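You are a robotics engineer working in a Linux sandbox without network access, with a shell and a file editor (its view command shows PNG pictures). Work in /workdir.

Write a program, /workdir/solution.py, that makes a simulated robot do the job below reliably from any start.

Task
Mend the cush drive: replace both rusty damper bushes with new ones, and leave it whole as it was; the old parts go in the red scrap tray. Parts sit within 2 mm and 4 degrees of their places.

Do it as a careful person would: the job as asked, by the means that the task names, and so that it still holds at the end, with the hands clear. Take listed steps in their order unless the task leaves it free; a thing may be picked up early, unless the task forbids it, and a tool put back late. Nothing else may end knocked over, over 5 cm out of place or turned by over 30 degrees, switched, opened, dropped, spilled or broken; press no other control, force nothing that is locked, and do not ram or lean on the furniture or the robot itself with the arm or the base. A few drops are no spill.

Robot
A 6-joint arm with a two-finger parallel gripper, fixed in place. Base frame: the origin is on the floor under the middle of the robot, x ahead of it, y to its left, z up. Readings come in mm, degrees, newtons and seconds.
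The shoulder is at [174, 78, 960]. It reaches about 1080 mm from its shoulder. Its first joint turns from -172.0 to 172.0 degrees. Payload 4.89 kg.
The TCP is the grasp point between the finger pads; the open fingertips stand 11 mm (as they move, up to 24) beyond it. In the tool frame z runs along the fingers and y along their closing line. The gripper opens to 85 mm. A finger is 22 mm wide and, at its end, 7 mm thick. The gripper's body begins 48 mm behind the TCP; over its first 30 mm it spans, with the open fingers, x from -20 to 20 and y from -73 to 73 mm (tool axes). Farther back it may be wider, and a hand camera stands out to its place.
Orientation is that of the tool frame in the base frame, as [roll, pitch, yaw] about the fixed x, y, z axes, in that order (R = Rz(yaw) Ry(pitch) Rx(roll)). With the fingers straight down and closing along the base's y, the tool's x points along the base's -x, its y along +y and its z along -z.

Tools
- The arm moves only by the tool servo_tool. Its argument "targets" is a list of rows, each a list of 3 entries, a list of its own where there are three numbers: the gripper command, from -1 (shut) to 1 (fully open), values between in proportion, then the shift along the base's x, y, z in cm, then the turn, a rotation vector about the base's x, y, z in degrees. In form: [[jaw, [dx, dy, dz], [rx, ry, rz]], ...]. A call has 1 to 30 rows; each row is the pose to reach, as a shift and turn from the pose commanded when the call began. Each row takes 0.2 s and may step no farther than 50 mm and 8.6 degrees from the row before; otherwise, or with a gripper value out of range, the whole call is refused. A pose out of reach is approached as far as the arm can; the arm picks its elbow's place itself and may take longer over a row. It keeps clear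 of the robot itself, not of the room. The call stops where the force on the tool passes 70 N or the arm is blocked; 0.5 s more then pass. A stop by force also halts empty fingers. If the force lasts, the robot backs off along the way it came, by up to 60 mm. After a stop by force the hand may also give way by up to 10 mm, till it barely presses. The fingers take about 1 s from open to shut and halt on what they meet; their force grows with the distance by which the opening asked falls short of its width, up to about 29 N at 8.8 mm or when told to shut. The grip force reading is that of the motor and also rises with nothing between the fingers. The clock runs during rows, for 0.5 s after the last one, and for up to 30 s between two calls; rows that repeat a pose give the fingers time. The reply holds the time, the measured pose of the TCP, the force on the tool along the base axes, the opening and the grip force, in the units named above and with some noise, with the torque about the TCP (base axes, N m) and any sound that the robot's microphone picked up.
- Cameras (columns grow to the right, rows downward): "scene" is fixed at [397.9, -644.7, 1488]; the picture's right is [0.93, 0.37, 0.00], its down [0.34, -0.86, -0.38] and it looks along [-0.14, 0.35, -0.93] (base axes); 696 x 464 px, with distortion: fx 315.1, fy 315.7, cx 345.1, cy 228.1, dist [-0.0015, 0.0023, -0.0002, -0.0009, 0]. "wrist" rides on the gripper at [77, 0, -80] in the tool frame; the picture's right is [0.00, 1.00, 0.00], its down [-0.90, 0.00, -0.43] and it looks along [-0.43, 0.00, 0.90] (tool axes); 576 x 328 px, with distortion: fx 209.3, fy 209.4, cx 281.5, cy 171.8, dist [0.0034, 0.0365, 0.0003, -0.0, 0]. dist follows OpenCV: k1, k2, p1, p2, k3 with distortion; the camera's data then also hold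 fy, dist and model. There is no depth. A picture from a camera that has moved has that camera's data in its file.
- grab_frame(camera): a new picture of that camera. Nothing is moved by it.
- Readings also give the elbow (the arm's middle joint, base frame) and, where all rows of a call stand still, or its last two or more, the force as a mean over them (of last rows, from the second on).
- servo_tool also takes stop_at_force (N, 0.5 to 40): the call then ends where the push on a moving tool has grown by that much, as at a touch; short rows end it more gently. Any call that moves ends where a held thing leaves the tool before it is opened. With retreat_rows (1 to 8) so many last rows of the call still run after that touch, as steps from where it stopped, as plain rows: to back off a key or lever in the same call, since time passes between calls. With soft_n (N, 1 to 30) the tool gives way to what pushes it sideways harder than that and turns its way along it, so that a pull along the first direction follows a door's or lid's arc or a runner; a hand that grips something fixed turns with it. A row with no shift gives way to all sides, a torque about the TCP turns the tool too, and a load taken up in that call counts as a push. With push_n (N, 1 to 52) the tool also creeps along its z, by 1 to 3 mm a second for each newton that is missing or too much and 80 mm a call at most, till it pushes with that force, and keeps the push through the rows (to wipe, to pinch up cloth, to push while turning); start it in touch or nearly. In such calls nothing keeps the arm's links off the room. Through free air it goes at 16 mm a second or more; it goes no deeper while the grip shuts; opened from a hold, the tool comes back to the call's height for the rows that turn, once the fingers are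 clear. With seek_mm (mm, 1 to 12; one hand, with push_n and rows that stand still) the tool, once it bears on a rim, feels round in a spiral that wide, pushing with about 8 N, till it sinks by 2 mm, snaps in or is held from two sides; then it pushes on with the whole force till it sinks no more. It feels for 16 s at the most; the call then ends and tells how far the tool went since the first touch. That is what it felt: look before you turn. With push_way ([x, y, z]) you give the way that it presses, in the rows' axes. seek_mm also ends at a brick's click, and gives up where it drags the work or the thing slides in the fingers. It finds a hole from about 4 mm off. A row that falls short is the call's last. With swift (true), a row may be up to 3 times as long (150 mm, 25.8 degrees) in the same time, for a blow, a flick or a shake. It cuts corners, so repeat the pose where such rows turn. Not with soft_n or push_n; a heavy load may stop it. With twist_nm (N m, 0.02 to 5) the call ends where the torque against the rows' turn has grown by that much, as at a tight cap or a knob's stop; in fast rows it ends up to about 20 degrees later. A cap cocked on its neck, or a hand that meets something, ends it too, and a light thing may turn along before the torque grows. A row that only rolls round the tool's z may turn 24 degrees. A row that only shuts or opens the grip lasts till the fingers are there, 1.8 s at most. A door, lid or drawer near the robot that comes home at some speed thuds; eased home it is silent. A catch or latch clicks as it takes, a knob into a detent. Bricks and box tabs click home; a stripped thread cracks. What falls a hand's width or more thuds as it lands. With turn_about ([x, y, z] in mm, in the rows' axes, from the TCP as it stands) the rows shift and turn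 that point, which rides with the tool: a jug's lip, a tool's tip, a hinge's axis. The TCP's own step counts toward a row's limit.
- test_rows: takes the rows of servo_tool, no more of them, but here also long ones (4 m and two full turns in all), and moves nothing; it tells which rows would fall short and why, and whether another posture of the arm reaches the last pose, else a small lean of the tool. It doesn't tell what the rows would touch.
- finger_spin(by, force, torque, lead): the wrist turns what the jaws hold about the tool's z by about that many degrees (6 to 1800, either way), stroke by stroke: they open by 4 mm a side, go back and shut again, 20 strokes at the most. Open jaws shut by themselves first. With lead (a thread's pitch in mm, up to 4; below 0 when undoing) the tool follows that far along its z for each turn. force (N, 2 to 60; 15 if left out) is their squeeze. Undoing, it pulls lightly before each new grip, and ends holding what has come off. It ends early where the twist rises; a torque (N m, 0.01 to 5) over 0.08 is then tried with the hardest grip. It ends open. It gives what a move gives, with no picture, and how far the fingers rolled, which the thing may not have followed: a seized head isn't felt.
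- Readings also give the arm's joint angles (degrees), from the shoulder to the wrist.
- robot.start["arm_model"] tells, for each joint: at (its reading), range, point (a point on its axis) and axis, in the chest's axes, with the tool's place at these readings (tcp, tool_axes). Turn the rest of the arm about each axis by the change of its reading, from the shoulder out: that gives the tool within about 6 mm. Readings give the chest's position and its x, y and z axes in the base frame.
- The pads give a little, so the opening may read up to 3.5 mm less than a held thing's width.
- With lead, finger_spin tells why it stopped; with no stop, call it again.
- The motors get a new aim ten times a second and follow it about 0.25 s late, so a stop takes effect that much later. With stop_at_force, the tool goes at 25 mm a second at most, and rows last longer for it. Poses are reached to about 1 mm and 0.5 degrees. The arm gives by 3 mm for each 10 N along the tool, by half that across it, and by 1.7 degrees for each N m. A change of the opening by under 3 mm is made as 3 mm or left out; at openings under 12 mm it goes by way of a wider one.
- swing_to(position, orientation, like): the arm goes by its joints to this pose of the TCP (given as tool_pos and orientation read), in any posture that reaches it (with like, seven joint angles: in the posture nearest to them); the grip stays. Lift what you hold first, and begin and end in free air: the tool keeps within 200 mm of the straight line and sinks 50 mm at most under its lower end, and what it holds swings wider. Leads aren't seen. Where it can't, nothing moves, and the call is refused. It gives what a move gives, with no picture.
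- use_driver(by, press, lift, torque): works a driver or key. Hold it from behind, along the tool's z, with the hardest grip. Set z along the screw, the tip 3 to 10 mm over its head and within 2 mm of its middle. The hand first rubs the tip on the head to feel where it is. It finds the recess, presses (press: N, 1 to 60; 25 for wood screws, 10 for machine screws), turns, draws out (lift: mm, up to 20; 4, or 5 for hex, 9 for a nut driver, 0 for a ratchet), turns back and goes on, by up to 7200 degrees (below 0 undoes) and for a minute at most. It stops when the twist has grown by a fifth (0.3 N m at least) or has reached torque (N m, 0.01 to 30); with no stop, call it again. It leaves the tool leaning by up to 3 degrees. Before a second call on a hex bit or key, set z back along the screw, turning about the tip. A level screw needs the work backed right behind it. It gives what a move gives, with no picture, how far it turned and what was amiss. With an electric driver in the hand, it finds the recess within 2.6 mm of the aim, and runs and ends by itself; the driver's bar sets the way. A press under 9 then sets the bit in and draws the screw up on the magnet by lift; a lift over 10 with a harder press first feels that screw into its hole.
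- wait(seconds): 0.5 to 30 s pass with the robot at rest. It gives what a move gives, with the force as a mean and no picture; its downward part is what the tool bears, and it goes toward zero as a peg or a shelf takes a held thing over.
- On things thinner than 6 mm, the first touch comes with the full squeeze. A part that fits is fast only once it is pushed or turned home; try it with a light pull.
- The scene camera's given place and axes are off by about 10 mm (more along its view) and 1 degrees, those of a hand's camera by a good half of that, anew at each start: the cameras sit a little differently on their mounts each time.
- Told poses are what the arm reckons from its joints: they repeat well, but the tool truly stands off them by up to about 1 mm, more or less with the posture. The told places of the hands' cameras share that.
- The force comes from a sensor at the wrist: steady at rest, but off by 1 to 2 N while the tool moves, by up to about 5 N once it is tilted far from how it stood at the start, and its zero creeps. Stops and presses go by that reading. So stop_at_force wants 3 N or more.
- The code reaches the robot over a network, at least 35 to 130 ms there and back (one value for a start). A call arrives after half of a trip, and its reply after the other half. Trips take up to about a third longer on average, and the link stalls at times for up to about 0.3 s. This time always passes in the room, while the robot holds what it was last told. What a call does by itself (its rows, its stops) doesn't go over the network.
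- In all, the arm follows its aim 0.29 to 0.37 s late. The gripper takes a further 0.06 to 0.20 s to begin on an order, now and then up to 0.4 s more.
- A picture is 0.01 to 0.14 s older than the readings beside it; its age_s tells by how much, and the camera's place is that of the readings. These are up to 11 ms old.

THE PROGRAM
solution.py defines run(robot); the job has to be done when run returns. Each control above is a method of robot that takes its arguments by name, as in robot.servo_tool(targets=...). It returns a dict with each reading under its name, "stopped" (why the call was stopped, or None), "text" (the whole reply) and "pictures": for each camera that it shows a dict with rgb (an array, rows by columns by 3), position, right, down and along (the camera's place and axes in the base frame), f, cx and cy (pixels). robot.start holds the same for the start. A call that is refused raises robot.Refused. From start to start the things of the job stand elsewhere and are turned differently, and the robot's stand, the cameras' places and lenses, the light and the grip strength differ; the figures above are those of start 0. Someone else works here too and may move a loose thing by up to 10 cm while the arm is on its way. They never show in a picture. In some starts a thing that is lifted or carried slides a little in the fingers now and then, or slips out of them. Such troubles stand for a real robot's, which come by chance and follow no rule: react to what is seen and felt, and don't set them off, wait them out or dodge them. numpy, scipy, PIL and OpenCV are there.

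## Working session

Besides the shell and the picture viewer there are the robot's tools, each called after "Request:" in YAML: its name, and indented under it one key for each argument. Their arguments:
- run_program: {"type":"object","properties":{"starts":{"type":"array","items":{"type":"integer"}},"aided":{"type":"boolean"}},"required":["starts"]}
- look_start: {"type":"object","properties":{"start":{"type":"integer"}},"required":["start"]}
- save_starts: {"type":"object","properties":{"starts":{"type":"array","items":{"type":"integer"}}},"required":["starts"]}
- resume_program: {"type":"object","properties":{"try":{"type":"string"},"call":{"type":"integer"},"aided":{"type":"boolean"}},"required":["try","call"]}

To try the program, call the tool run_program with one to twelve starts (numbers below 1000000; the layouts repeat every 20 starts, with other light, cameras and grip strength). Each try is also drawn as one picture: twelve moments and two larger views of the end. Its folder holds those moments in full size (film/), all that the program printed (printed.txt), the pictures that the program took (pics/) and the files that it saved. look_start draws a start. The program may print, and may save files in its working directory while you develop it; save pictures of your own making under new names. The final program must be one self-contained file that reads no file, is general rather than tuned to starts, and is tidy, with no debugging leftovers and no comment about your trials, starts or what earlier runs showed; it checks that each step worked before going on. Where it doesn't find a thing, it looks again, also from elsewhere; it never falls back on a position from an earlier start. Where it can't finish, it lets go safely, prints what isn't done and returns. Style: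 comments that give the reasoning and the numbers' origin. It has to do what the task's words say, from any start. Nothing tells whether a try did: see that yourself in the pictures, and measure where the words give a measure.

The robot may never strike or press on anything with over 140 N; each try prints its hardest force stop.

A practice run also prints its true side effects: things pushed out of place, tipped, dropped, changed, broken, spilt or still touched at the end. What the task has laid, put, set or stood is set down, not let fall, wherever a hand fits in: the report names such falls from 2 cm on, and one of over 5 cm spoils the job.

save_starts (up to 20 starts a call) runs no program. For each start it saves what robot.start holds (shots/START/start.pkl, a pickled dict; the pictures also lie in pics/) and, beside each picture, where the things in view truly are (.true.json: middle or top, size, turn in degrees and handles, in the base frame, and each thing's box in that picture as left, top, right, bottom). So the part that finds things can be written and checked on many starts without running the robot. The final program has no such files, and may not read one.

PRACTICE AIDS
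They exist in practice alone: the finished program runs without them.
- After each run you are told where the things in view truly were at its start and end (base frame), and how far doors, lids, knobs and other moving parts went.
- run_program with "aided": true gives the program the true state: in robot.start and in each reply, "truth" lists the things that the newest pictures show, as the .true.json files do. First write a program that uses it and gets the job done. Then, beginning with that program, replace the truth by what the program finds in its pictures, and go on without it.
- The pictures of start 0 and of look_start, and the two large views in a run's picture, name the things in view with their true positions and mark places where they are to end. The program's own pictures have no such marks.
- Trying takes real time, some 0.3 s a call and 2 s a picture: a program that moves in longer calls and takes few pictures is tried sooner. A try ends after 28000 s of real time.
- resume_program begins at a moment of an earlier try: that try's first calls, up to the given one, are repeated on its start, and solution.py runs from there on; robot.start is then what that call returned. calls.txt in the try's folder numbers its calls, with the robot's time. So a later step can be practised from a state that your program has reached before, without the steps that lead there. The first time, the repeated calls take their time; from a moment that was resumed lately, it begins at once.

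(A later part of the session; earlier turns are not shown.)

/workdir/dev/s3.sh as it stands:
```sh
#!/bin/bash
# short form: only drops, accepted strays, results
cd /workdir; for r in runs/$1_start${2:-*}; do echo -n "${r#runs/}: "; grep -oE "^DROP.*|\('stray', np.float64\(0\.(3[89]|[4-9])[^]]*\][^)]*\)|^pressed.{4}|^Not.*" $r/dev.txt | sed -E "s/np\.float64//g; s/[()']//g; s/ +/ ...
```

```bash
cd /workdir && dev/s3.sh 040 && grep -nE "DROP|stand|stray|Not|pressed|lower" runs/040_start65/dev.txt | cut -c1-170 | grep -v " n=" | head -60
```

```text
040_start55: DROP 32 [renew];pressed -4.;stray 0.62 0.79 [563 102 753] 1 87;DROP 32 [renew];pressed -4.;stray 0.61 0.72 [551 -10 757] 78 -8;pressed -3.;stray 0.64 0.73 [552 -10 756] 78 -8;pressed -4.;stray 0.63 0.72 [552 -10 757] 77 -7;pressed -4.;stray 0.62 0.73 [552 -10 756] 76 -7;pressed -3.;stray 0.63 0.72 [552 -9 757] 78 -7;pressed -4.;stray 0.63 0.73 [551 -10 757] 77 -7;pressed -4.;Not done: changing the bushes putting the carrier back on; a new bush wouldnt go home.;stray 0.64 0.73 [552 -10 756] 78 -7;
040_start65: pressed -3.;stray 0.65 0.75 [439 559 755] 1 -170;pressed -4.;stray 0 0.86 [533 543 755] 6 -171;DROP 32 [renew];pressed -4.;stray 0.43 1 [230 712 783] 4 -112;stray 0.76 0.97 [463 433 780] 11 -87;stray 0.57 0.86 [585 504 755] 9 -138;DROP 32 [renew];pressed -3.;stray 0.42 1 [229 712 783] 4 -81;stray 0.76 0.97 [465 432 780] 9 -134;stray 0.56 0.82 [547 527 755] 5 -111;pressed -3.;stray 0.43 1 [229 713 783] 5 -94;stray 0.77 0.97 [463 433 780] 10 -75;stray 0.58 0.84 [548 525 755] 10 166;DROP 32 [renew];pressed -4.;Not done: changing the bushes putting the carrier back on; a new bush wouldnt go home.;stray 0.58 0.85 [479 545 755] 6 -153;
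040_start66: pressed -3.;stray 0.82 0.98 [400 601 779] 5 -68;stray 0.81 0.99 [401 600 779] 2 -153;stray 0.81 0.99 [401 600 779] 3 -97;stray 0.65 0.85 [286 498 753] 1 14;stray 0.65 0.81 [286 498 753] 1 -138;stray 0.39 0.18 [543 659 758] 95 -129;stray 0.82 0.99 [402 600 780] 6 -167;stray 0.38 0.16 [54 892 753] 68 45;stray 0 0.98 [404 601 780] 15 -162;stray 0.67 0.85 [286 498 754] 2 -122;stray 0.82 0.98 [400 602 779] 8 -68;stray 0.38 0.19 [543 658 758] 86 52;stray 0.82 1 [401 600 779] 2 -113;stray 0 1 [193 676 783] 3 -119;Not done: changing the bushes putting the carrier back on; a bush is missing.;
040_start67: DROP 32 [renew];pressed -3.;stray 0.61 0.77 [615 148 753] 1 -130;DROP 32 [renew];pressed -4.;stray 0.65 0.78 [630 133 753] 3 154;DROP 32 [renew];pressed -4.;stray 0.62 0.78 [632 132 754] 2 -131;pressed 0.4;pressed 0.0;
040_start68: DROP 32 [scrap];DROP 32 [renew];pressed -3.;stray 0.64 0.78 [347 -610 755] 5 153;DROP 32 [renew];pressed -4.;stray 0.54 0.85 [365 -667 759] 7 -161;pressed 0.4;pressed 0.1;
040_start69: Not done: taking off the sprocket carrier changing the bushes putting the carrier back on; the carrier wasnt found with its boss upward.;
64:lower [ 0.2 -0.5 -0.4]
98:lower [ 0.3 -0.1  0. ]
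134:pressed -3.729238281304447
138:   q [('stray', np.float64(0.29), np.float64(1.0), [222.5, 630.8, 832.3], 29, 152)]
159:   q [('stray', np.float64(0.65), np.float64(0.75), [439.6, 559.6, 755.1], 1, -170)]
168:pressed -4.129238281304424
172:   q [('stray', np.float64(0.33), np.float64(1.0), [223.6, 629.0, 831.7], 18, 150)]
182:   q [('stray', np.float64(0.28), np.float64(0.99), [480.9, 731.2, 758.0], 92, 35)]
190:   q [('stray', np.float64(0.28), np.float64(0.99), [464.4, 756.7, 768.2], 92, 32)]
198:   q [('stray', np.float64(0.25), np.float64(0.44), [151.7, 679.2, 754.6], 81, 48)]
205:   q [('stray', np.float64(0.28), np.float64(0.98), [373.5, 906.3, 770.1], 70, 145)]
213:   q [('stray', np.float64(0.27), np.float64(0.64), [442.2, 811.9, 758.1], 94, -75)]
221:   q [('stray', np.float64(0.29), np.float64(0.06), [-12.7, 821.0, 768.2], 73, 45)]
229:   q [('stray', np.float64(0.33), np.float64(0.01), [21.5, 769.4, 767.2], 86, 49)]
238:   q [('stray', np.float64(0.22), np.float64(0.49), [-29.5, 880.7, 756.2], 82, -39)]
247:   q [('stray', np.float64(0.31), np.float64(0.05), [51.5, 756.0, 758.4], 69, 55)]
255:   q [('stray', np.float64(0.22), np.float64(0.51), [6.6, 737.2, 755.7], 53, -59)]
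265:   q [('stray', np.float64(0.19), np.float64(0.04), [510.5, 619.0, 754.9], 78, 36)]
273:   q [('stray', np.float64(0.31), np.float64(0.33), [510.0, 702.0, 755.9], 88, 39)]
282:   q [('stray', np.float64(0.2), np.float64(0.42), [33.7, 733.2, 757.1], 95, -88)]
298:stand [580. 503. 771.] 4.328907724981963 135.0
303:lower [ 0.4  0.1 11.7]
308:   q [('stray', np.float64(0.6), np.float64(0.86), [533.5, 543.9, 755.2], 6, -171)]
322:DROP 32.0 ['renew_bush']
337:pressed -4.529238281304401
341:   q [('stray', np.float64(0.32), np.float64(0.99), [205.5, 695.3, 817.6], 55, 147)]
351:   q [('stray', np.float64(0.29), np.float64(0.99), [481.0, 731.3, 758.2], 92, 34)]
359:   q [('stray', np.float64(0.29), np.float64(0.99), [481.3, 730.4, 758.7], 91, 33)]
368:   q [('stray', np.float64(0.26), np.float64(0.75), [-24.4, 639.5, 756.0], 72, 43)]
376:   q [('stray', np.float64(0.25), np.float64(0.45), [149.8, 673.7, 757.6], 68, 125)]
383:   q [('stray', np.float64(0.31), np.float64(0.65), [441.2, 810.0, 757.6], 92, 12)]
391:   q [('stray', np.float64(0.28), np.float64(0.94), [368.5, 902.5, 768.7], 67, 137)]
399:   q [('stray', np.float64(0.29), np.float64(0.21), [-17.4, 826.3, 765.1], 73, 46)]
407:   q [('stray', np.float64(0.34), np.float64(0.01), [21.0, 769.1, 767.3], 86, 50)]
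415:   q [('stray', np.float64(0.22), np.float64(0.15), [-1.9, 855.1, 769.4], 79, 55)]
422:   q [('stray', np.float64(0.28), np.float64(0.02), [42.1, 889.4, 767.3], 84, -51)]
429:   q [('stray', np.float64(0.23), np.float64(0.51), [62.1, 789.7, 757.7], 37, 128)]
439:   q [('stray', np.float64(0.19), np.float64(0.05), [511.3, 617.4, 756.1], 78, 33)]
446:   q [('stray', np.float64(0.34), np.float64(0.27), [511.1, 699.9, 758.5], 88, 41)]
454:   q [('stray', np.float64(0.21), np.float64(0.04), [76.7, 711.2, 780.6], 81, 124)]
463:   q [('stray', np.float64(0.19), np.float64(0.42), [32.2, 732.9, 757.8], 95, -90)]
472:   q [('stray', np.float64(0.31), np.float64(1.0), [261.0, 697.1, 796.3], 80, 38)]
482:   q [('stray', np.float64(0.43), np.float64(1.0), [230.6, 712.6, 783.7], 4, -112)]
490:   q [('stray', np.float64(0.76), np.float64(0.97), [463.6, 433.8, 780.2], 11, -87)]
509:stand [586. 503. 771.] 8.906015569104383 135.0
514:lower [ 0.1 -0.  -5.4]
519:   q [('stray', np.float64(0.57), np.float64(0.86), [585.1, 504.8, 755.4], 9, -138)]
534:DROP 32.0 ['renew_bush']
549:pressed -3.8292382813044696
553:   q [('stray', np.float64(0.3), np.float64(0.34), [194.5, 665.2, 832.5], 25, -22)]
564:   q [('stray', np.float64(0.29), np.float64(0.99), [481.5, 729.2, 769.6], 91, 35)]
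573:   q [('stray', np.float64(0.25), np.float64(0.75), [-15.7, 631.8, 754.1], 72, 45)]
581:   q [('stray', np.float64(0.28), np.float64(0.99), [481.8, 729.9, 758.1], 91, 31)]
589:   q [('stray', np.float64(0.25), np.float64(0.44), [149.4, 673.7, 757.2], 67, 126)]
596:   q [('stray', np.float64(0.27), np.float64(0.96), [370.6, 907.2, 758.0], 79, 36)]
604:   q [('stray', np.float64(0.34), np.float64(0.84), [446.6, 777.2, 756.2], 73, 90)]
612:   q [('stray', np.float64(0.3), np.float64(0.19), [-17.1, 825.7, 766.5], 73, 48)]
619:   q [('stray', np.float64(0.29), np.float64(0.01), [40.4, 887.2, 768.1], 85, -50)]
627:   q [('stray', np.float64(0.34), np.float64(0.0), [22.1, 769.5, 767.3], 13, -58)]
636:   q [('stray', np.float64(0.22), np.float64(0.48), [-29.5, 879.8, 756.8], 82, -40)]
```

```bash
cd /workdir && grep -nE "DROP|stand|Not|pressed|grip_bush|close_on|shut_on" runs/040_start55/dev.txt | cut -c1-190 | tail -40; cat dev/parts/45_fit.py | head -150
```

```text
54: 48 shut_on n=1  p=[534.9, 209.8, 858.7] o=[-179.9, 0.1, -179.8] F=[0.7, -0.3, 0.1] w=42.2 g=28.2  
88: 76 grip_bush n=1  p=[504.9, 240.1, 934.8] o=[-180.0, 0.1, 135.1] F=[0.6, -0.7, -0.1] w=56.2 g=0.1  
89: 77 grip_bush n=30 {'stop_at_force': 5.0} p=[504.9, 239.1, 860.2] o=[-180.0, 0.1, 135.1] F=[0.2, -0.3, 1.1] w=56.2 g=0.1  
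90: 78 grip_bush n=10 {'stop_at_force': 5.0} p=[505.4, 239.3, 835.2] o=[179.9, 0.2, 135.1] F=[0.8, -0.9, 0.6] w=56.2 g=0.0  
91: 79 shut_on n=1  p=[505.4, 239.3, 835.2] o=[179.8, -0.2, 135.1] F=[1.0, 0.0, 0.7] w=31.9 g=28.0  
113: 97 grip_bush n=1  p=[638.4, -77.1, 830.3] o=[180.0, -0.1, 172.4] F=[1.3, -0.8, 0.5] w=47.5 g=0.1  
114: 98 grip_bush n=23 {'stop_at_force': 5.0} p=[638.5, -76.7, 773.6] o=[180.0, 0.0, 172.4] F=[0.3, -0.3, 0.9] w=47.9 g=0.1  
117: 100 shut_on n=1  p=[638.5, -76.7, 773.2] o=[180.0, -0.1, 172.4] F=[0.3, -0.7, 0.8] w=31.9 g=27.5  
122:DROP 32.0 ['renew_bush']
137:pressed -4.130715898249832
153: 130 grip_bush n=1  p=[563.2, 102.0, 934.9] o=[-179.9, 0.0, -78.6] F=[0.6, -0.4, -0.1] w=56.2 g=0.1  
154: 131 grip_bush n=30 {'stop_at_force': 5.0} p=[562.9, 102.4, 859.8] o=[-179.9, 0.0, -78.6] F=[0.5, -0.5, 0.8] w=56.2 g=0.1  
155: 132 grip_bush n=30 {'stop_at_force': 5.0} p=[563.4, 102.2, 786.2] o=[-179.9, 0.0, -78.6] F=[0.5, -0.3, 0.3] w=56.2 g=0.1  
156: 133 grip_bush n=6 {'stop_at_force': 5.0} p=[563.3, 102.3, 770.8] o=[-179.9, 0.0, -78.6] F=[0.7, -0.9, 0.6] w=56.2 g=0.1  
157: 134 shut_on n=1  p=[563.3, 102.3, 770.9] o=[180.0, 0.0, -78.6] F=[0.6, -0.3, 0.9] w=31.5 g=28.1  
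160:stand [ 571. -108.  771.] 0.0 135.00000000000003
161: 137 stand_up n=1  p=[570.3, -108.5, 824.0] o=[-179.9, 0.1, -56.9] F=[1.2, 0.2, -0.4] w=31.5 g=27.7  
177: 150 grip_bush n=1  p=[571.1, -107.8, 830.8] o=[179.9, 0.0, 168.1] F=[0.2, 0.0, 0.1] w=47.9 g=0.1  
178: 151 grip_bush n=23 {'stop_at_force': 5.0} p=[571.6, -108.3, 773.1] o=[179.9, 0.0, 168.1] F=[0.7, -0.3, 0.8] w=47.9 g=0.1  
181: 153 shut_on n=1  p=[571.6, -108.3, 773.2] o=[179.9, 0.0, 168.1] F=[0.8, -0.4, 0.8] w=31.5 g=27.7  
186:DROP 32.0 ['renew_bush']
201:pressed -4.330715898249878
225:pressed -3.5307158982498095
249:pressed -4.0307158982498095
273:pressed -4.430715898249787
297:pressed -3.5307158982498095
321:pressed -4.5307158982498095
345:pressed -4.0307158982498095
359:Not done: changing the bushes, putting the carrier back on; a new bush wouldn't go home.
def silhouette(view, centre, axis, radius, height):
    """The pixels that a cylinder covers, as a mask."""
    frame = tilted(axis)
    circle = np.array([heading(a) for a in range(0, 360, 15)]) @ frame.T * radius
    rims = centre + np.vstack([circle + axis * height / 2, circle - axis * height / 2])
    mask = np.zeros(view.grey.shape, np.uint8)
    corners = cv2.convexHull(np.round(view.project(rims) * 16).astype(np.int32))
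    return cv2.fillConvexPoly(mask, corners, 1, shift=4)


def pose_of(x):
    """A centre and an axis from five numbers: the place, and the lean about x and y."""
    return x[:3], turn([x[3], x[4], 0.0]) @ UP


def descend(cost, x, steps, tries):
    simplex = np.vstack([x, x + np.diag(steps)])
    return minimize(cost, x, method="Nelder-Mead",
                    options={"initial_simplex": simplex, "maxfev": tries, "xatol": 0.2})


def fit_sprocket(views, guess):
    """Centre and axis of the disc whose silhouettes take in the most yellow and the least else."""
    layers = [np.clip((view.yellow - 0.42) / 0.15, -1, 1) * view.clear for view in views]

    def cost(x):
        masks = [silhouette(view, *pose_of(x), DISC_R - 4.0, 6.0) for view in views]
        return -sum(cv2.mean(layer, mask)[0] * cv2.countNonZero(mask)
                    for layer, mask in zip(layers, masks))

    x = np.append(guess, [0.0, 0.0])
    for tries in (80, 300):
        x = descend(cost, x, (5, 5, 5, 15, 15), tries).x
    return pose_of(x)


def cross_rays(views, points):
    """The point nearest to the lines of sight from each view through its point."""
    across, total = np.zeros((3, 3)), np.zeros(3)
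    for view, point in zip(views, points):
        ray = point - view.pose()[0]
        drop = np.eye(3) - np.outer(ray, ray) / (ray @ ray)
        across, total = across + drop, total + drop @ point
    return np.linalg.solve(across, total)


def fit_carrier(views, sprocket):
    """The top of the carrier's boss and its axis, from three views round the sprocket, or None.
    The sprocket's outline gives the tilt to about 3 degrees, so less than 6 counts as level."""
    centre, axis = fit_sprocket(views, sprocket)
    boss = centre + (DISC_DROP + 5.0) * axis
    QUALITY.append(('fit', boss.round(1).tolist(), round(tilt_of(axis), 1)))  # DEV
    if tilt_of(axis) < 6.0:
        axis = UP
    for search in (12.0, 3.0):
        rings = [(view, find_rings(view, boss, BOSS_EDGES, search, axis)) for view in views]
        rings = [(view, ring) for view, ring in rings if ring is not None]
        if len(rings) < 2:
            return None
        boss = cross_rays(*zip(*rings))
    return boss, axis


def edge_field(view):
    """Which way the edge at each pixel runs, as cosine and sine of twice its normal's angle.
    Steps of about 3 % a pixel count half, stronger ones in full."""
    logs = np.log(cv2.GaussianBlur(view.picture["rgb"].astype(np.float32), (0, 0), 0.8) + 6.0)
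    dy, dx = np.gradient(logs, axis=(0, 1))
    weight = view.clear / ((dx * dx + dy * dy).sum(2) + 0.001)
    return [cv2.GaussianBlur(part.sum(2) * weight, (0, 0), 1.0)
            for part in (dx * dx - dy * dy, 2 * dx * dy)]


def bush_outline(eye, axis):
    """The lines that a bush at the origin shows to `eye`, as points and the steps along them."""
    end = axis * np.copysign(BUSH_H / 2, axis @ eye)
    side = np.cross(axis, eye) + 1e-6
    side /= np.linalg.norm(side)
    front = np.cross(side, axis)

    def arc(radius, angles):
        spokes = np.cos(angles)[:, None] * front + np.sin(angles)[:, None] * side
        return radius * spokes, radius * np.cross(axis, spokes) * (angles[1] - angles[0])

    limit = np.arccos(BUSH_R / max(front @ eye, BUSH_R))
    rim, along = arc(BUSH_R, np.linspace(-limit, limit, 11))
    lines = [(rim - end, along)]
    if end @ (eye - end) > 0:
        for radius, count in ((BUSH_R, 24), (BUSH_EDGES[0][0], 12)):
            ring, steps = arc(radius, np.arange(count) * 2 * np.pi / count)
            lines.append((ring + end, steps))
    else:
        lines.append((rim + end, along))
    # The two sides, and between them the shading and highlights, which also run lengthwise.
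    stations = np.linspace(-0.8, 0.8, 7)[:, None] * end
    for point, weight in zip(rim[[0, 3, 5, 7, 10]], (1.0, 0.4, 0.4, 0.4, 1.0)):
        lines.append((point + stations, np.tile(end * weight * 2 / 7, (7, 1))))
    return [np.vstack(part) for part in zip(*lines)]


def fit_bush(views, colour, guesses, taken):
    """(centre, axis) of a bush that lies any way up within 14 of a guessed centre, or None.
    A bush is nearly as wide as it is high, so it is its edges that tell the axis. Real ones score
    0.42 to 0.7. `taken` are the centres of bushes that aren't meant."""
    fields = [edge_field(view) for view in views]

    def match(centres, axis):
        middle, total = centres.mean(0), 0.0
        for view, (cos2, sin2) in zip(views, fields):
            points, steps = bush_outline(view.pose()[0] - middle, axis)
            du, dv = (view.project(middle + points + steps) - view.project(middle + points)).T
            length = np.hypot(du, dv) + 1e-6
            read, _ = view.lookup(centres[:, None] + points)
            total = total + (read(cos2) @ ((dv * dv - du * du) / length)
                             - read(sin2) @ (2 * du * dv / length)) / length.sum()
        free = np.linalg.norm(centres[:, None] - taken, axis=-1).min(1) > 1.5 * BUSH_R
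        return total / len(views) * free

    def refine(centre, axis):
        def cost(x):
            return ((x[2] - centre[2]) / 40) ** 2 - match(x[None, :3], pose_of(x)[1])[0]

        return descend(cost, np.concatenate([centre, lean_of(axis)[:2]]), (2, 2, 4, 10, 10), 150)

    axes = [turn(tilt * heading(angle)) @ UP
            for tilt, span, step in ((0, 1, 1), (30, 360, 60), (60, 360, 30), (90, 180, 20))
            for angle in range(0, span, step)]
    rough = []
    for guess in guesses:
        centres = level_grid(guess, 14, 2.0).reshape(-1, 3)
        for axis in axes:
            scores = match(centres, axis)
            rough.append((scores.max(), centres[scores.argmax()], axis))
    rough.sort(key=lambda fit: -fit[0])
    best = min((refine(centre, axis) for _, centre, axis in rough[:6]), key=lambda fit: fit.fun)
    centre, axis = pose_of(best.x)
    share = np.mean([cv2.mean(colour(view), silhouette(view, centre, axis, BUSH_R, BUSH_H))[0]
                     for view in views])
    QUALITY.append(('stray', round(-best.fun, 2), round(share, 2), centre.round(1).tolist(), round(tilt_of(axis)), round(bearing(axis))))  # DEV
    return (centre, axis * np.copysign(1.0, axis[2])) if best.fun < -0.38 and share > 0.4 else None
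```

```bash
cd /workdir && sed -n 60,170p runs/040_start65/dev.txt | cut -c1-150 | grep -vE "look_round|cross_to|look_down" | head -70; echo; sed -n 60,140p runs/040_start66/dev.txt | cut -c1-150 | grep -vE "look_round|cross_to|look_down" | head -50; cat dev/parts/40_find.py
```

```text
 53 carry n=7  p=[352.1, 545.1, 845.2] o=[-179.8, -0.2, -135.3] F=[-0.7, -0.6, -5.5] w=42.2 g=35.4  
 54 carry n=8  p=[462.9, 431.0, 845.4] o=[-179.8, -0.2, -135.3] F=[-1.4, 0.2, -5.1] w=42.2 g=35.7  
 55 lower n=1  p=[463.0, 430.9, 845.8] o=[179.8, 0.2, -134.8] F=[-1.0, 0.0, -5.0] w=42.2 g=35.2  
 56 lower n=26 {'stop_at_force': 10.0} p=[463.6, 430.7, 797.9] o=[179.9, 0.2, -134.8] F=[-0.4, 0.4, -5.9] w=42.2 g=35.3 stopped in row 23: the force o
lower [ 0.2 -0.5 -0.4]
 57 open n=1  p=[463.6, 430.7, 798.0] o=[179.9, 0.2, -134.8] F=[0.2, 0.9, -0.3] w=56.8 g=0.1  
 58 let_go n=14  p=[462.9, 430.4, 935.2] o=[179.9, 0.2, -134.8] F=[-0.2, -0.1, 0.2] w=56.8 g=0.0  
 60 open n=1  p=[463.2, 430.5, 1040.4] o=[179.9, 0.2, -134.8] F=[-0.6, -1.3, -0.1] w=85.3 g=0.1  
   q [(0.7, 0.71, [0.31])]
carrier [ 234.6 -237.4   54.9] 0.0 0.030459447888674163
   q [('fit', [465.6, 432.7, 793.5], 2.8), (0.84, 1.0, [0.08]), (0.86, 1.0, [0.09]), (0.82, 1.0, [0.13]), (0.84, 1.0, [-0.04]), (0.85, 1.0, [-0.04]), 
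[view 23 look_in_tray call 71]
   q [('tray', 0.83), ('spots', [])]
[view 24 inspect call 73]
 75 open n=1  p=[271.6, 668.1, 935.4] o=[179.8, -0.1, -179.8] F=[-0.3, 0.6, 0.6] w=56.4 g=0.0  
 76 grip_bush n=1  p=[271.6, 668.1, 935.4] o=[179.8, -0.1, -179.8] F=[-0.4, 0.4, 0.6] w=56.4 g=0.0  
 77 grip_bush n=30 {'stop_at_force': 5.0} p=[271.6, 668.5, 859.6] o=[179.8, -0.1, -179.8] F=[-0.9, 0.3, 0.1] w=56.4 g=0.1  
 78 grip_bush n=10 {'stop_at_force': 5.0} p=[271.3, 668.5, 835.3] o=[179.8, -0.2, -179.8] F=[-0.8, -0.4, 0.9] w=56.4 g=0.0  
 79 shut_on n=1  p=[271.3, 668.6, 835.4] o=[-180.0, -0.1, 180.0] F=[0.3, -0.7, 1.0] w=32.0 g=35.4  
 80 carry n=6  p=[271.9, 668.5, 882.4] o=[-180.0, -0.1, 180.0] F=[-0.3, -0.2, -0.6] w=32.0 g=35.7  
 81 carry n=5  p=[287.3, 572.1, 882.2] o=[-180.0, -0.2, 180.0] F=[-0.5, 0.0, -1.1] w=32.0 g=36.0  
 82 carry n=4  p=[287.4, 572.5, 830.3] o=[-180.0, -0.2, 180.0] F=[-1.1, 0.1, 0.1] w=32.0 g=35.9  
 83 carry n=10  p=[296.4, 519.3, 830.4] o=[180.0, 0.1, -114.9] F=[-0.8, 0.0, -0.6] w=32.0 g=36.2  
 84 lower n=1  p=[296.3, 519.4, 830.1] o=[-180.0, 0.1, -114.4] F=[-1.3, 0.2, -0.7] w=32.0 g=35.1  
 85 lower n=24 {'stop_at_force': 4.0} p=[296.4, 519.0, 787.4] o=[-180.0, 0.1, -114.4] F=[-1.2, -0.4, 1.4] w=32.0 g=35.5 stopped in row 20: the force o
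lower [ 0.3 -0.1  0. ]
 86 open n=1  p=[296.4, 519.0, 787.4] o=[-180.0, 0.1, -114.4] F=[-0.9, -0.4, 0.6] w=45.6 g=0.0  
 87 let_go n=15  p=[295.8, 518.8, 935.3] o=[-180.0, 0.1, -114.4] F=[-0.2, 0.0, 0.1] w=45.6 g=0.2  
   q [(0.79, 0.94, [0.25, 0.15, 0.07]), (0.78, 0.96, [0.68, -0.03, 0.12])]
[view 25 look_in_tray call 89]
 91 open n=1  p=[439.4, 559.6, 934.5] o=[-180.0, 0.1, -124.1] F=[-0.9, -0.3, 0.0] w=85.3 g=0.1  
   q [('tray', 0.75), ('spots', [0.82])]
[view 26 take_spare call 92]
 94 take_spare n=4  p=[439.5, 560.3, 831.2] o=[-180.0, 0.1, -124.1] F=[-0.5, 0.4, 0.1] w=85.3 g=0.0  
   q [('bush', [439.0, 560.0, 771.0], 0.77), ('bush', [361.0, 664.0, 771.0], 0.74)]
[view 27 take_spare call 95]
 96 open n=1  p=[439.5, 560.2, 831.0] o=[-180.0, 0.1, -124.1] F=[-0.4, 0.3, 0.2] w=48.3 g=0.1  
 97 grip_bush n=1  p=[439.3, 559.0, 831.2] o=[-180.0, 0.1, -124.1] F=[-0.2, -0.4, -0.5] w=48.3 g=0.0  
 98 grip_bush n=23 {'stop_at_force': 5.0} p=[439.2, 559.1, 774.3] o=[-180.0, 0.1, -124.1] F=[-0.1, -0.7, 0.2] w=48.3 g=0.1  
   q [(0.8, 0.94, [0.08, -0.0, 0.2])]
[view 28 sight call 99]
 100 shut_on n=1  p=[439.3, 559.0, 774.3] o=[-180.0, 0.1, -124.1] F=[0.0, -0.7, 0.4] w=32.0 g=35.1  
   q [(0.77, 0.81, [0.26, -0.04, 0.38])]
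[view 29 sight call 101]
 102 carry n=6  p=[439.1, 559.1, 820.5] o=[-180.0, 0.1, -124.1] F=[-0.3, 0.2, -0.3] w=0.0 g=20.8 stopped in row 6: the held thing left the tool; the c
 103 open n=1  p=[439.2, 559.2, 820.7] o=[-180.0, 0.1, -124.1] F=[-0.3, 0.2, -0.5] w=13.9 g=0.0  
 104 let_go n=12  p=[438.9, 559.0, 934.9] o=[-180.0, 0.1, -124.1] F=[0.1, 0.3, -0.5] w=13.9 g=0.1  
 106 open n=1  p=[229.6, 668.4, 934.8] o=[-179.9, 0.2, -174.4] F=[-0.4, -0.5, 0.1] w=84.7 g=0.0  
   q [(0.66, 0.72, [0.59, -0.06, 0.48])]
 112 open n=1  p=[229.5, 668.4, 934.6] o=[-180.0, -0.1, -34.0] F=[-0.5, 0.0, -0.7] w=19.7 g=0.1  
 113 press_bush n=21  p=[271.7, 667.9, 887.1] o=[-180.0, -0.3, 179.8] F=[-0.4, 0.1, 0.3] w=19.7 g=0.0  
 114 press_bush n=18 {'stop_at_force': 4.0} p=[271.5, 668.3, 843.4] o=[-180.0, -0.3, 179.9] F=[-0.2, 0.0, 0.6] w=19.7 g=0.2  
pressed -3.729238281304447
 116 open n=1  p=[271.3, 668.5, 1040.3] o=[-180.0, -0.3, 179.9] F=[0.1, 0.5, 0.5] w=85.3 g=0.1  
   q [('stray', np.float64(0.29), np.float64(1.0), [222.5, 630.8, 832.3], 29, 152)]
   q [('spots', [0.99, 0.96, 0.87, 0.64, 0.63, 0.63, 0.63, 0.59])]
 127 open n=1  p=[440.1, 560.3, 935.5] o=[-179.8, 0.2, -124.1] F=[0.1, -1.0, -0.2] w=56.1 g=0.1  
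 128 grip_bush n=1  p=[439.7, 559.2, 935.4] o=[-179.8, 0.3, -124.1] F=[-1.0, -0.3, 0.0] w=56.1 g=0.1  
 129 grip_bush n=30 {'stop_at_force': 5.0} p=[439.5, 559.3, 860.8] o=[-179.8, 0.2, -124.1] F=[-0.6, 0.3, 0.5] w=56.1 g=0.0  
 130 grip_bush n=30 {'stop_at_force': 5.0} p=[440.0, 559.5, 787.1] o=[-179.8, 0.2, -124.1] F=[0.1, 0.2, -0.3] w=56.1 g=0.1  
 131 grip_bush n=6 {'stop_at_force': 5.0} p=[440.0, 559.5, 771.7] o=[-179.8, 0.2, -124.1] F=[-0.1, 0.6, 0.3] w=56.1 g=0.0  
 132 shut_on n=1  p=[440.0, 559.5, 771.7] o=[179.8, 0.0, -124.1] F=[-0.5, 0.2, -0.6] w=0.0 g=27.5  
 133 open n=1  p=[440.0, 559.5, 771.7] o=[179.8, 0.0, -124.1] F=[-0.6, 0.2, -0.4] w=56.1 g=0.0  
 136 open n=1  p=[229.1, 668.6, 934.7] o=[-179.8, -0.1, -174.1] F=[-0.2, -0.3, 0.1] w=85.3 g=0.1  
   q [('stray', np.float64(0.65), np.float64(0.75), [439.6, 559.6, 755.1], 1, -170)]
 142 open n=1  p=[229.3, 668.4, 935.9] o=[-179.9, -0.1, -34.3] F=[-0.2, 0.0, 0.3] w=19.7 g=0.1  
 143 press_bush n=21  p=[271.6, 668.3, 887.1] o=[179.8, -0.2, 179.9] F=[-0.2, 0.0, -0.1] w=19.7 g=0.1  
 144 press_bush n=18 {'stop_at_force': 4.0} p=[271.6, 668.3, 843.0] o=[179.8, -0.2, 179.9] F=[-0.5, 0.0, 0.1] w=19.7 g=0.1  
pressed -4.129238281304424
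 146 open n=1  p=[271.5, 668.1, 1039.9] o=[179.8, -0.2, 179.9] F=[0.0, -0.2, -0.3] w=85.3 g=0.0  

 53 carry n=7  p=[366.9, 605.5, 844.6] o=[-179.8, 0.1, -134.9] F=[0.2, 0.0, -5.4] w=42.0 g=38.9  
 54 carry n=2  p=[401.5, 600.3, 844.8] o=[-179.8, 0.0, -134.9] F=[-0.4, 0.2, -5.8] w=42.0 g=39.3  
 55 lower n=1  p=[401.3, 600.3, 844.8] o=[-179.8, 0.0, -134.9] F=[-0.5, 0.3, -6.0] w=42.0 g=39.3  
 56 lower n=26 {'stop_at_force': 10.0} p=[401.3, 600.2, 798.2] o=[-179.8, 0.0, -134.9] F=[-0.1, -0.5, -4.6] w=42.0 g=40.0 stopped in row 23: the force
lower [0.2 0.1 0.3]
 57 open n=1  p=[401.4, 600.3, 798.3] o=[179.7, -0.1, -134.9] F=[-0.4, -0.1, 0.1] w=56.8 g=0.1  
 58 let_go n=14  p=[400.9, 600.4, 935.1] o=[179.7, -0.1, -134.9] F=[0.1, 0.1, -0.3] w=56.8 g=0.0  
 60 open n=1  p=[400.9, 600.6, 1040.1] o=[179.7, -0.1, -134.9] F=[0.3, 0.1, 0.0] w=85.2 g=0.1  
   q [(0.69, 0.69, [-0.03])]
carrier [207.  -32.5  52.7] 0.0 0.1028975023816514
   q [('fit', [401.2, 601.8, 791.5], 1.2), (0.84, 1.0, [0.06]), (0.84, 1.0, [0.12]), (0.79, 1.0, [0.11]), (0.83, 1.0, [-0.06]), (0.83, 1.0, [0.01]), (
[view 23 look_in_tray call 71]
   q [('tray', 0.84), ('spots', [])]
[view 24 inspect call 73]
 75 open n=1  p=[236.1, 632.5, 935.5] o=[179.8, 0.1, 179.8] F=[-0.1, -0.2, 0.0] w=56.5 g=0.1  
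 76 grip_bush n=1  p=[236.1, 632.5, 935.4] o=[179.8, 0.1, 179.8] F=[-0.2, 0.0, -0.1] w=56.5 g=0.2  
 77 grip_bush n=30 {'stop_at_force': 5.0} p=[236.8, 633.1, 860.4] o=[-179.8, -0.1, 179.8] F=[-0.3, -0.1, 0.9] w=56.5 g=0.1  
 78 grip_bush n=10 {'stop_at_force': 5.0} p=[236.4, 632.8, 834.9] o=[-179.8, -0.1, 179.8] F=[-0.4, 0.1, 0.4] w=56.5 g=0.1  
 79 shut_on n=1  p=[236.4, 632.9, 835.2] o=[-179.8, -0.1, 179.8] F=[-0.4, 0.3, 0.9] w=32.0 g=39.4  
 80 carry n=6  p=[236.6, 633.4, 882.5] o=[-179.8, -0.1, 179.8] F=[-0.1, -0.1, -0.9] w=32.0 g=39.6  
 81 carry n=4  p=[294.9, 587.8, 881.3] o=[-179.8, -0.1, 179.8] F=[-0.7, 0.1, -0.4] w=32.0 g=40.3  
 82 carry n=4  p=[294.7, 587.9, 835.0] o=[-179.8, -0.1, 179.8] F=[-0.4, 0.2, -0.2] w=32.0 g=40.1  
 83 carry n=8  p=[417.2, 494.6, 835.4] o=[-179.8, -0.1, 179.8] F=[-0.3, 0.3, -0.7] w=32.0 g=39.7  
 84 carry n=1  p=[416.8, 494.8, 829.9] o=[-179.8, -0.1, 179.8] F=[-0.3, 0.1, -0.3] w=32.0 g=39.8  
 85 carry n=7  p=[487.6, 440.5, 830.3] o=[179.9, -0.1, -134.0] F=[0.3, 0.0, -0.5] w=32.0 g=39.4  
 86 lower n=1  p=[487.1, 440.5, 830.2] o=[-179.9, 0.0, -133.8] F=[-0.5, 0.0, -0.9] w=32.0 g=40.3  
 87 lower n=24 {'stop_at_force': 4.0} p=[487.2, 440.3, 789.3] o=[-179.9, 0.0, -133.8] F=[-0.1, -0.1, 0.7] w=32.0 g=40.3 stopped in row 19: the force o
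lower [-0.1  0.   2.1]
 88 open n=1  p=[487.2, 440.3, 789.3] o=[-179.9, 0.0, -133.8] F=[-0.1, 0.2, 0.3] w=45.5 g=0.0  
 89 let_go n=15  p=[486.8, 440.1, 935.3] o=[-179.9, 0.0, -133.8] F=[-0.2, 0.3, 0.2] w=45.5 g=0.1  
   q [(0.76, 1.0, [-0.18, 0.23, -0.03]), (0.74, 0.96, [0.56, 0.1, 0.02])]
[view 25 look_in_tray call 91]
 93 open n=1  p=[282.0, 500.0, 935.3] o=[179.9, 0.1, -114.0] F=[0.0, -0.1, 0.4] w=85.2 g=0.1  
   q [('tray', 0.76), ('spots', [0.76])]
[view 26 take_spare call 94]
 96 take_spare n=4  p=[283.2, 499.8, 831.6] o=[179.9, 0.1, -99.1] F=[-0.2, 0.2, 0.2] w=85.2 g=0.2  
   q [('bush', [283.0, 500.0, 771.0], 0.74)]
[view 27 take_spare call 97]
 98 open n=1  p=[283.2, 499.9, 831.4] o=[179.9, 0.1, -99.1] F=[0.0, 0.0, 0.3] w=48.5 g=0.1  
 99 grip_bush n=1  p=[282.3, 500.6, 831.6] o=[179.9, 0.1, -99.1] F=[-0.2, 0.2, 0.3] w=48.5 g=0.0  
 100 grip_bush n=23 {'stop_at_force': 5.0} p=[282.4, 500.4, 774.3] o=[179.9, 0.1, -99.1] F=[-0.2, -0.4, 0.6] w=48.5 g=0.1  
   q [(0.8, 0.94, [0.05, 0.1, 0.08])]
[view 28 sight call 101]
 102 shut_on n=1  p=[282.5, 500.4, 774.6] o=[179.9, 0.1, -99.1] F=[-0.6, -0.2, 1.0] w=32.0 g=39.6  
   q [(0.78, 0.97, [0.66, -0.04, 0.21])]
[view 29 sight call 103]
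 104 carry n=6  p=[282.1, 500.3, 821.6] o=[179.8, -0.2, -99.1] F=[-0.6, 0.2, 0.2] w=0.0 g=11.5 stopped in row 6: the held thing left the tool; the com
 105 open n=1  p=[282.2, 500.5, 821.7] o=[179.8, -0.2, -99.1] F=[-0.3, 0.0, 0.0] w=14.0 g=0.1  
 106 let_go n=12  p=[282.2, 499.9, 935.2] o=[179.8, -0.2, -99.1] F=[-0.4, -0.3, 0.0] w=14.0 g=0.0  
 108 open n=1  p=[194.6, 633.5, 935.4] o=[-179.8, 0.1, -172.0] F=[0.3, -0.6, 0.0] w=85.2 g=0.0  
def carrier_turn(views, boss):
    """Direction of a pin (they repeat every 90 degrees), from the bolt heads over the pins: the
    four gaps in the yellow."""
    angles = np.arange(0.0, 360.0, 1.0)
    spokes = np.array([heading(a) for a in angles])
    radii = POCKET_CIRCLE + np.arange(-5.0, 5.1, 1.0)
    grey = np.zeros(len(angles))
    for view in views:
        read, seen = view.lookup(boss - (DISC_DROP - 2.0) * UP + spokes[:, None] * radii[:, None])
        grey += (np.clip((0.5 - read(view.yellow)) / 0.3, 0, 1) * seen).mean(1)
    return float(np.degrees(np.angle(grey @ np.exp(4j * np.radians(angles)))) / 4)


def bare_bench(view):
    """Pixels that show the bench top: its green (grey things have none, the wooden bench is much
    warmer), and about as bright as their surroundings."""
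    green = cv2.GaussianBlur((view.yellow - view.red) / 2, (0, 0), 1.0)
    warm = cv2.GaussianBlur((view.yellow + view.red) / 2, (0, 0), 1.0)
    bare = ((abs(green - 0.125) < 0.055) & (abs(warm) < 0.1)).astype(np.float32)
    for _ in range(2):
        around = (cv2.GaussianBlur(view.light * bare, (0, 0), 7.0)
                  / np.maximum(cv2.GaussianBlur(bare, (0, 0), 7.0), 1e-3))
        bare *= abs(view.light - around) < 0.17
    return bare


def tray_red(view):
    """The tray is far redder (0.65 and more) than rust and has none of its yellow."""
    return ((view.red > 0.4) & (view.yellow < 0.25)).astype(np.float32)


def rust_brown(view):
    """Rust has red 0.25 to 0.6 and over half as much yellow; steel and rubber have neither, and
    wood is the yellower."""
    return ((view.red > 0.14) & (view.red < 0.7) & (view.yellow > 0.11)
            & (view.yellow < view.red + 0.03) & (view.yellow > 0.5 * view.red)).astype(np.float32)


def steel_grey(view):
    """Less than half of the bench's green, and neither warm nor cold."""
    return ((abs(view.yellow - view.red) < 0.13)
            & (abs(view.yellow + view.red) < 0.24)).astype(np.float32)


def rusty_share(view, top):
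    """How much of a bush's top face at this place is rust."""
    spokes = np.array([heading(a) for a in range(0, 360, 10)])
    read, seen = view.lookup(top + spokes[:, None] * np.arange(9.0, 14.1)[:, None])
    return float((read(rust_brown(view)) * seen).sum() / max(seen.sum(), 1))


def find_spots(view, colour, around, half):
    """Bush-sized spots of a colour on the level of `around`, the clearest first. The score is the
    share of the spot that is filled, less that of its surroundings; bushes have 0.7 and more."""
    cell = 2.0
    grid = level_grid(around, half, cell)
    read, seen = view.lookup(grid)
    radius = np.linalg.norm(level_grid(np.zeros(3), 2 * BUSH_R, cell), axis=-1)
    spot, ring = radius <= BUSH_R, (radius > 1.6 * BUSH_R) & (radius <= 2 * BUSH_R)
    score = correlate(read(colour(view)) * seen, spot / spot.sum() - ring / ring.sum())
    QUALITY.append(('spots', [round(s, 2) for s, _ in peaks(score, grid, 0.2, 28)]))  # DEV
    return [place for _, place in peaks(score, grid, 0.45, 28, 20)]


def find_bushes(views, z):
    """Tops of sound bushes at the height `z`, the clearest first."""
    found = []
    for view in views:
        grid = level_grid(at_height(view.tool[0], z), 300, 0.75)
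        found += peaks(ring_scores(view, grid, BUSH_EDGES), grid, 0.4, 25)
    tops = []
    for _, top in sorted(found, key=lambda pair: -pair[0]):
        if all(apart(top, other) > 25 for other in tops):
            tops.append(top)
            QUALITY.append(('bush', top.round().tolist(), round(_, 2)))  # DEV
    return tops


def overlay(views, layer, grid):
    """Over the views that see each grid point: the sum of a layer's values, and their number."""
    total, count = np.zeros(grid.shape[:2]), np.zeros(grid.shape[:2])
    for view in views:
        read, seen = view.lookup(grid)
        total += read(layer(view)) * seen
        count += seen
    return total, count


def find_tray(views, around, half, drive):
    """Best match of a red square at the height of the tray's rim: (centre, turn), or None.
    The drive's own dark red base plate is left out."""
    cell = 3.0
    grid = level_grid(around + TRAY_RIM * UP * 0.8, half, cell)
    total, count = overlay(views, tray_red, grid)
    red = (2 * total - count) / np.maximum(count, 1)
    red[np.linalg.norm((grid - drive)[..., :2], axis=-1) < 100] = -1.0
    patch = level_grid(np.zeros(3), 105, cell)
    best = (0.0, None)
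    for angle in np.arange(0, 90, 3.0):
        out = np.maximum(abs(patch @ heading(angle)), abs(patch @ heading(angle + 90)))
        inside, border = out < TRAY_SIDE / 2, (out >= TRAY_SIDE / 2) & (out < TRAY_SIDE / 2 + 12)
        score = correlate(red, (inside * 1.0 - border) / (inside.sum() + border.sum()))
        if score.max() > best[0]:
            best = (score.max(), (at_height(grid[peak(score)], around[2]), angle))
    QUALITY.append(('tray', round(float(best[0]), 2)))  # DEV
    return best[1] if best[0] > 0.5 else None


class BenchMap:
    """What a few views tell about the bench round the drive, as a grid seen from above."""

    CELL = 3.0

    def __init__(self, views, drive):
        self.grid = level_grid(drive, 640, self.CELL)
        # A spot is free if any view shows the bench there. Specks are stains.
        total, _ = overlay(views, bare_bench, self.grid)
        taken = ndimage.binary_opening(total < 0.5, np.ones((3, 3)))
        labels, _ = ndimage.label(taken)
        sizes = np.bincount(labels.ravel()) * self.CELL ** 2
        self.free = ~taken | (sizes[labels] < 250)
        # The bench is the convex outline of the large free area next to the drive.
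        labels, count = ndimage.label(ndimage.binary_opening(self.free, np.ones((5, 5))))
        near = np.bincount(labels[self.distance(drive) < 250], minlength=count + 1)
        near[0] = 0
        cells = np.argwhere(np.isin(labels, np.flatnonzero(near >= 0.2 * max(near.max(), 1))))
        top = np.zeros(self.free.shape, np.uint8)
        if len(cells):
            cv2.fillConvexPoly(top, cv2.convexHull(cells[:, ::-1].astype(np.int32)), 1)
        self.top = top > 0
        self.depth = self.room(~(self.free & self.top))     # distance to the nearest bare bench

    def distance(self, point):
        return np.linalg.norm((self.grid - point)[..., :2], axis=-1)

    def room(self, allowed):
        """For each cell, the distance to the nearest one that isn't allowed."""
        return ndimage.distance_transform_edt(allowed) * self.CELL

    def at(self, cells, point):
        column, row = np.clip((point - self.grid[0, 0])[:2] / self.CELL + 0.5, 0, len(cells) - 1)
        return cells[int(row), int(column)]
```

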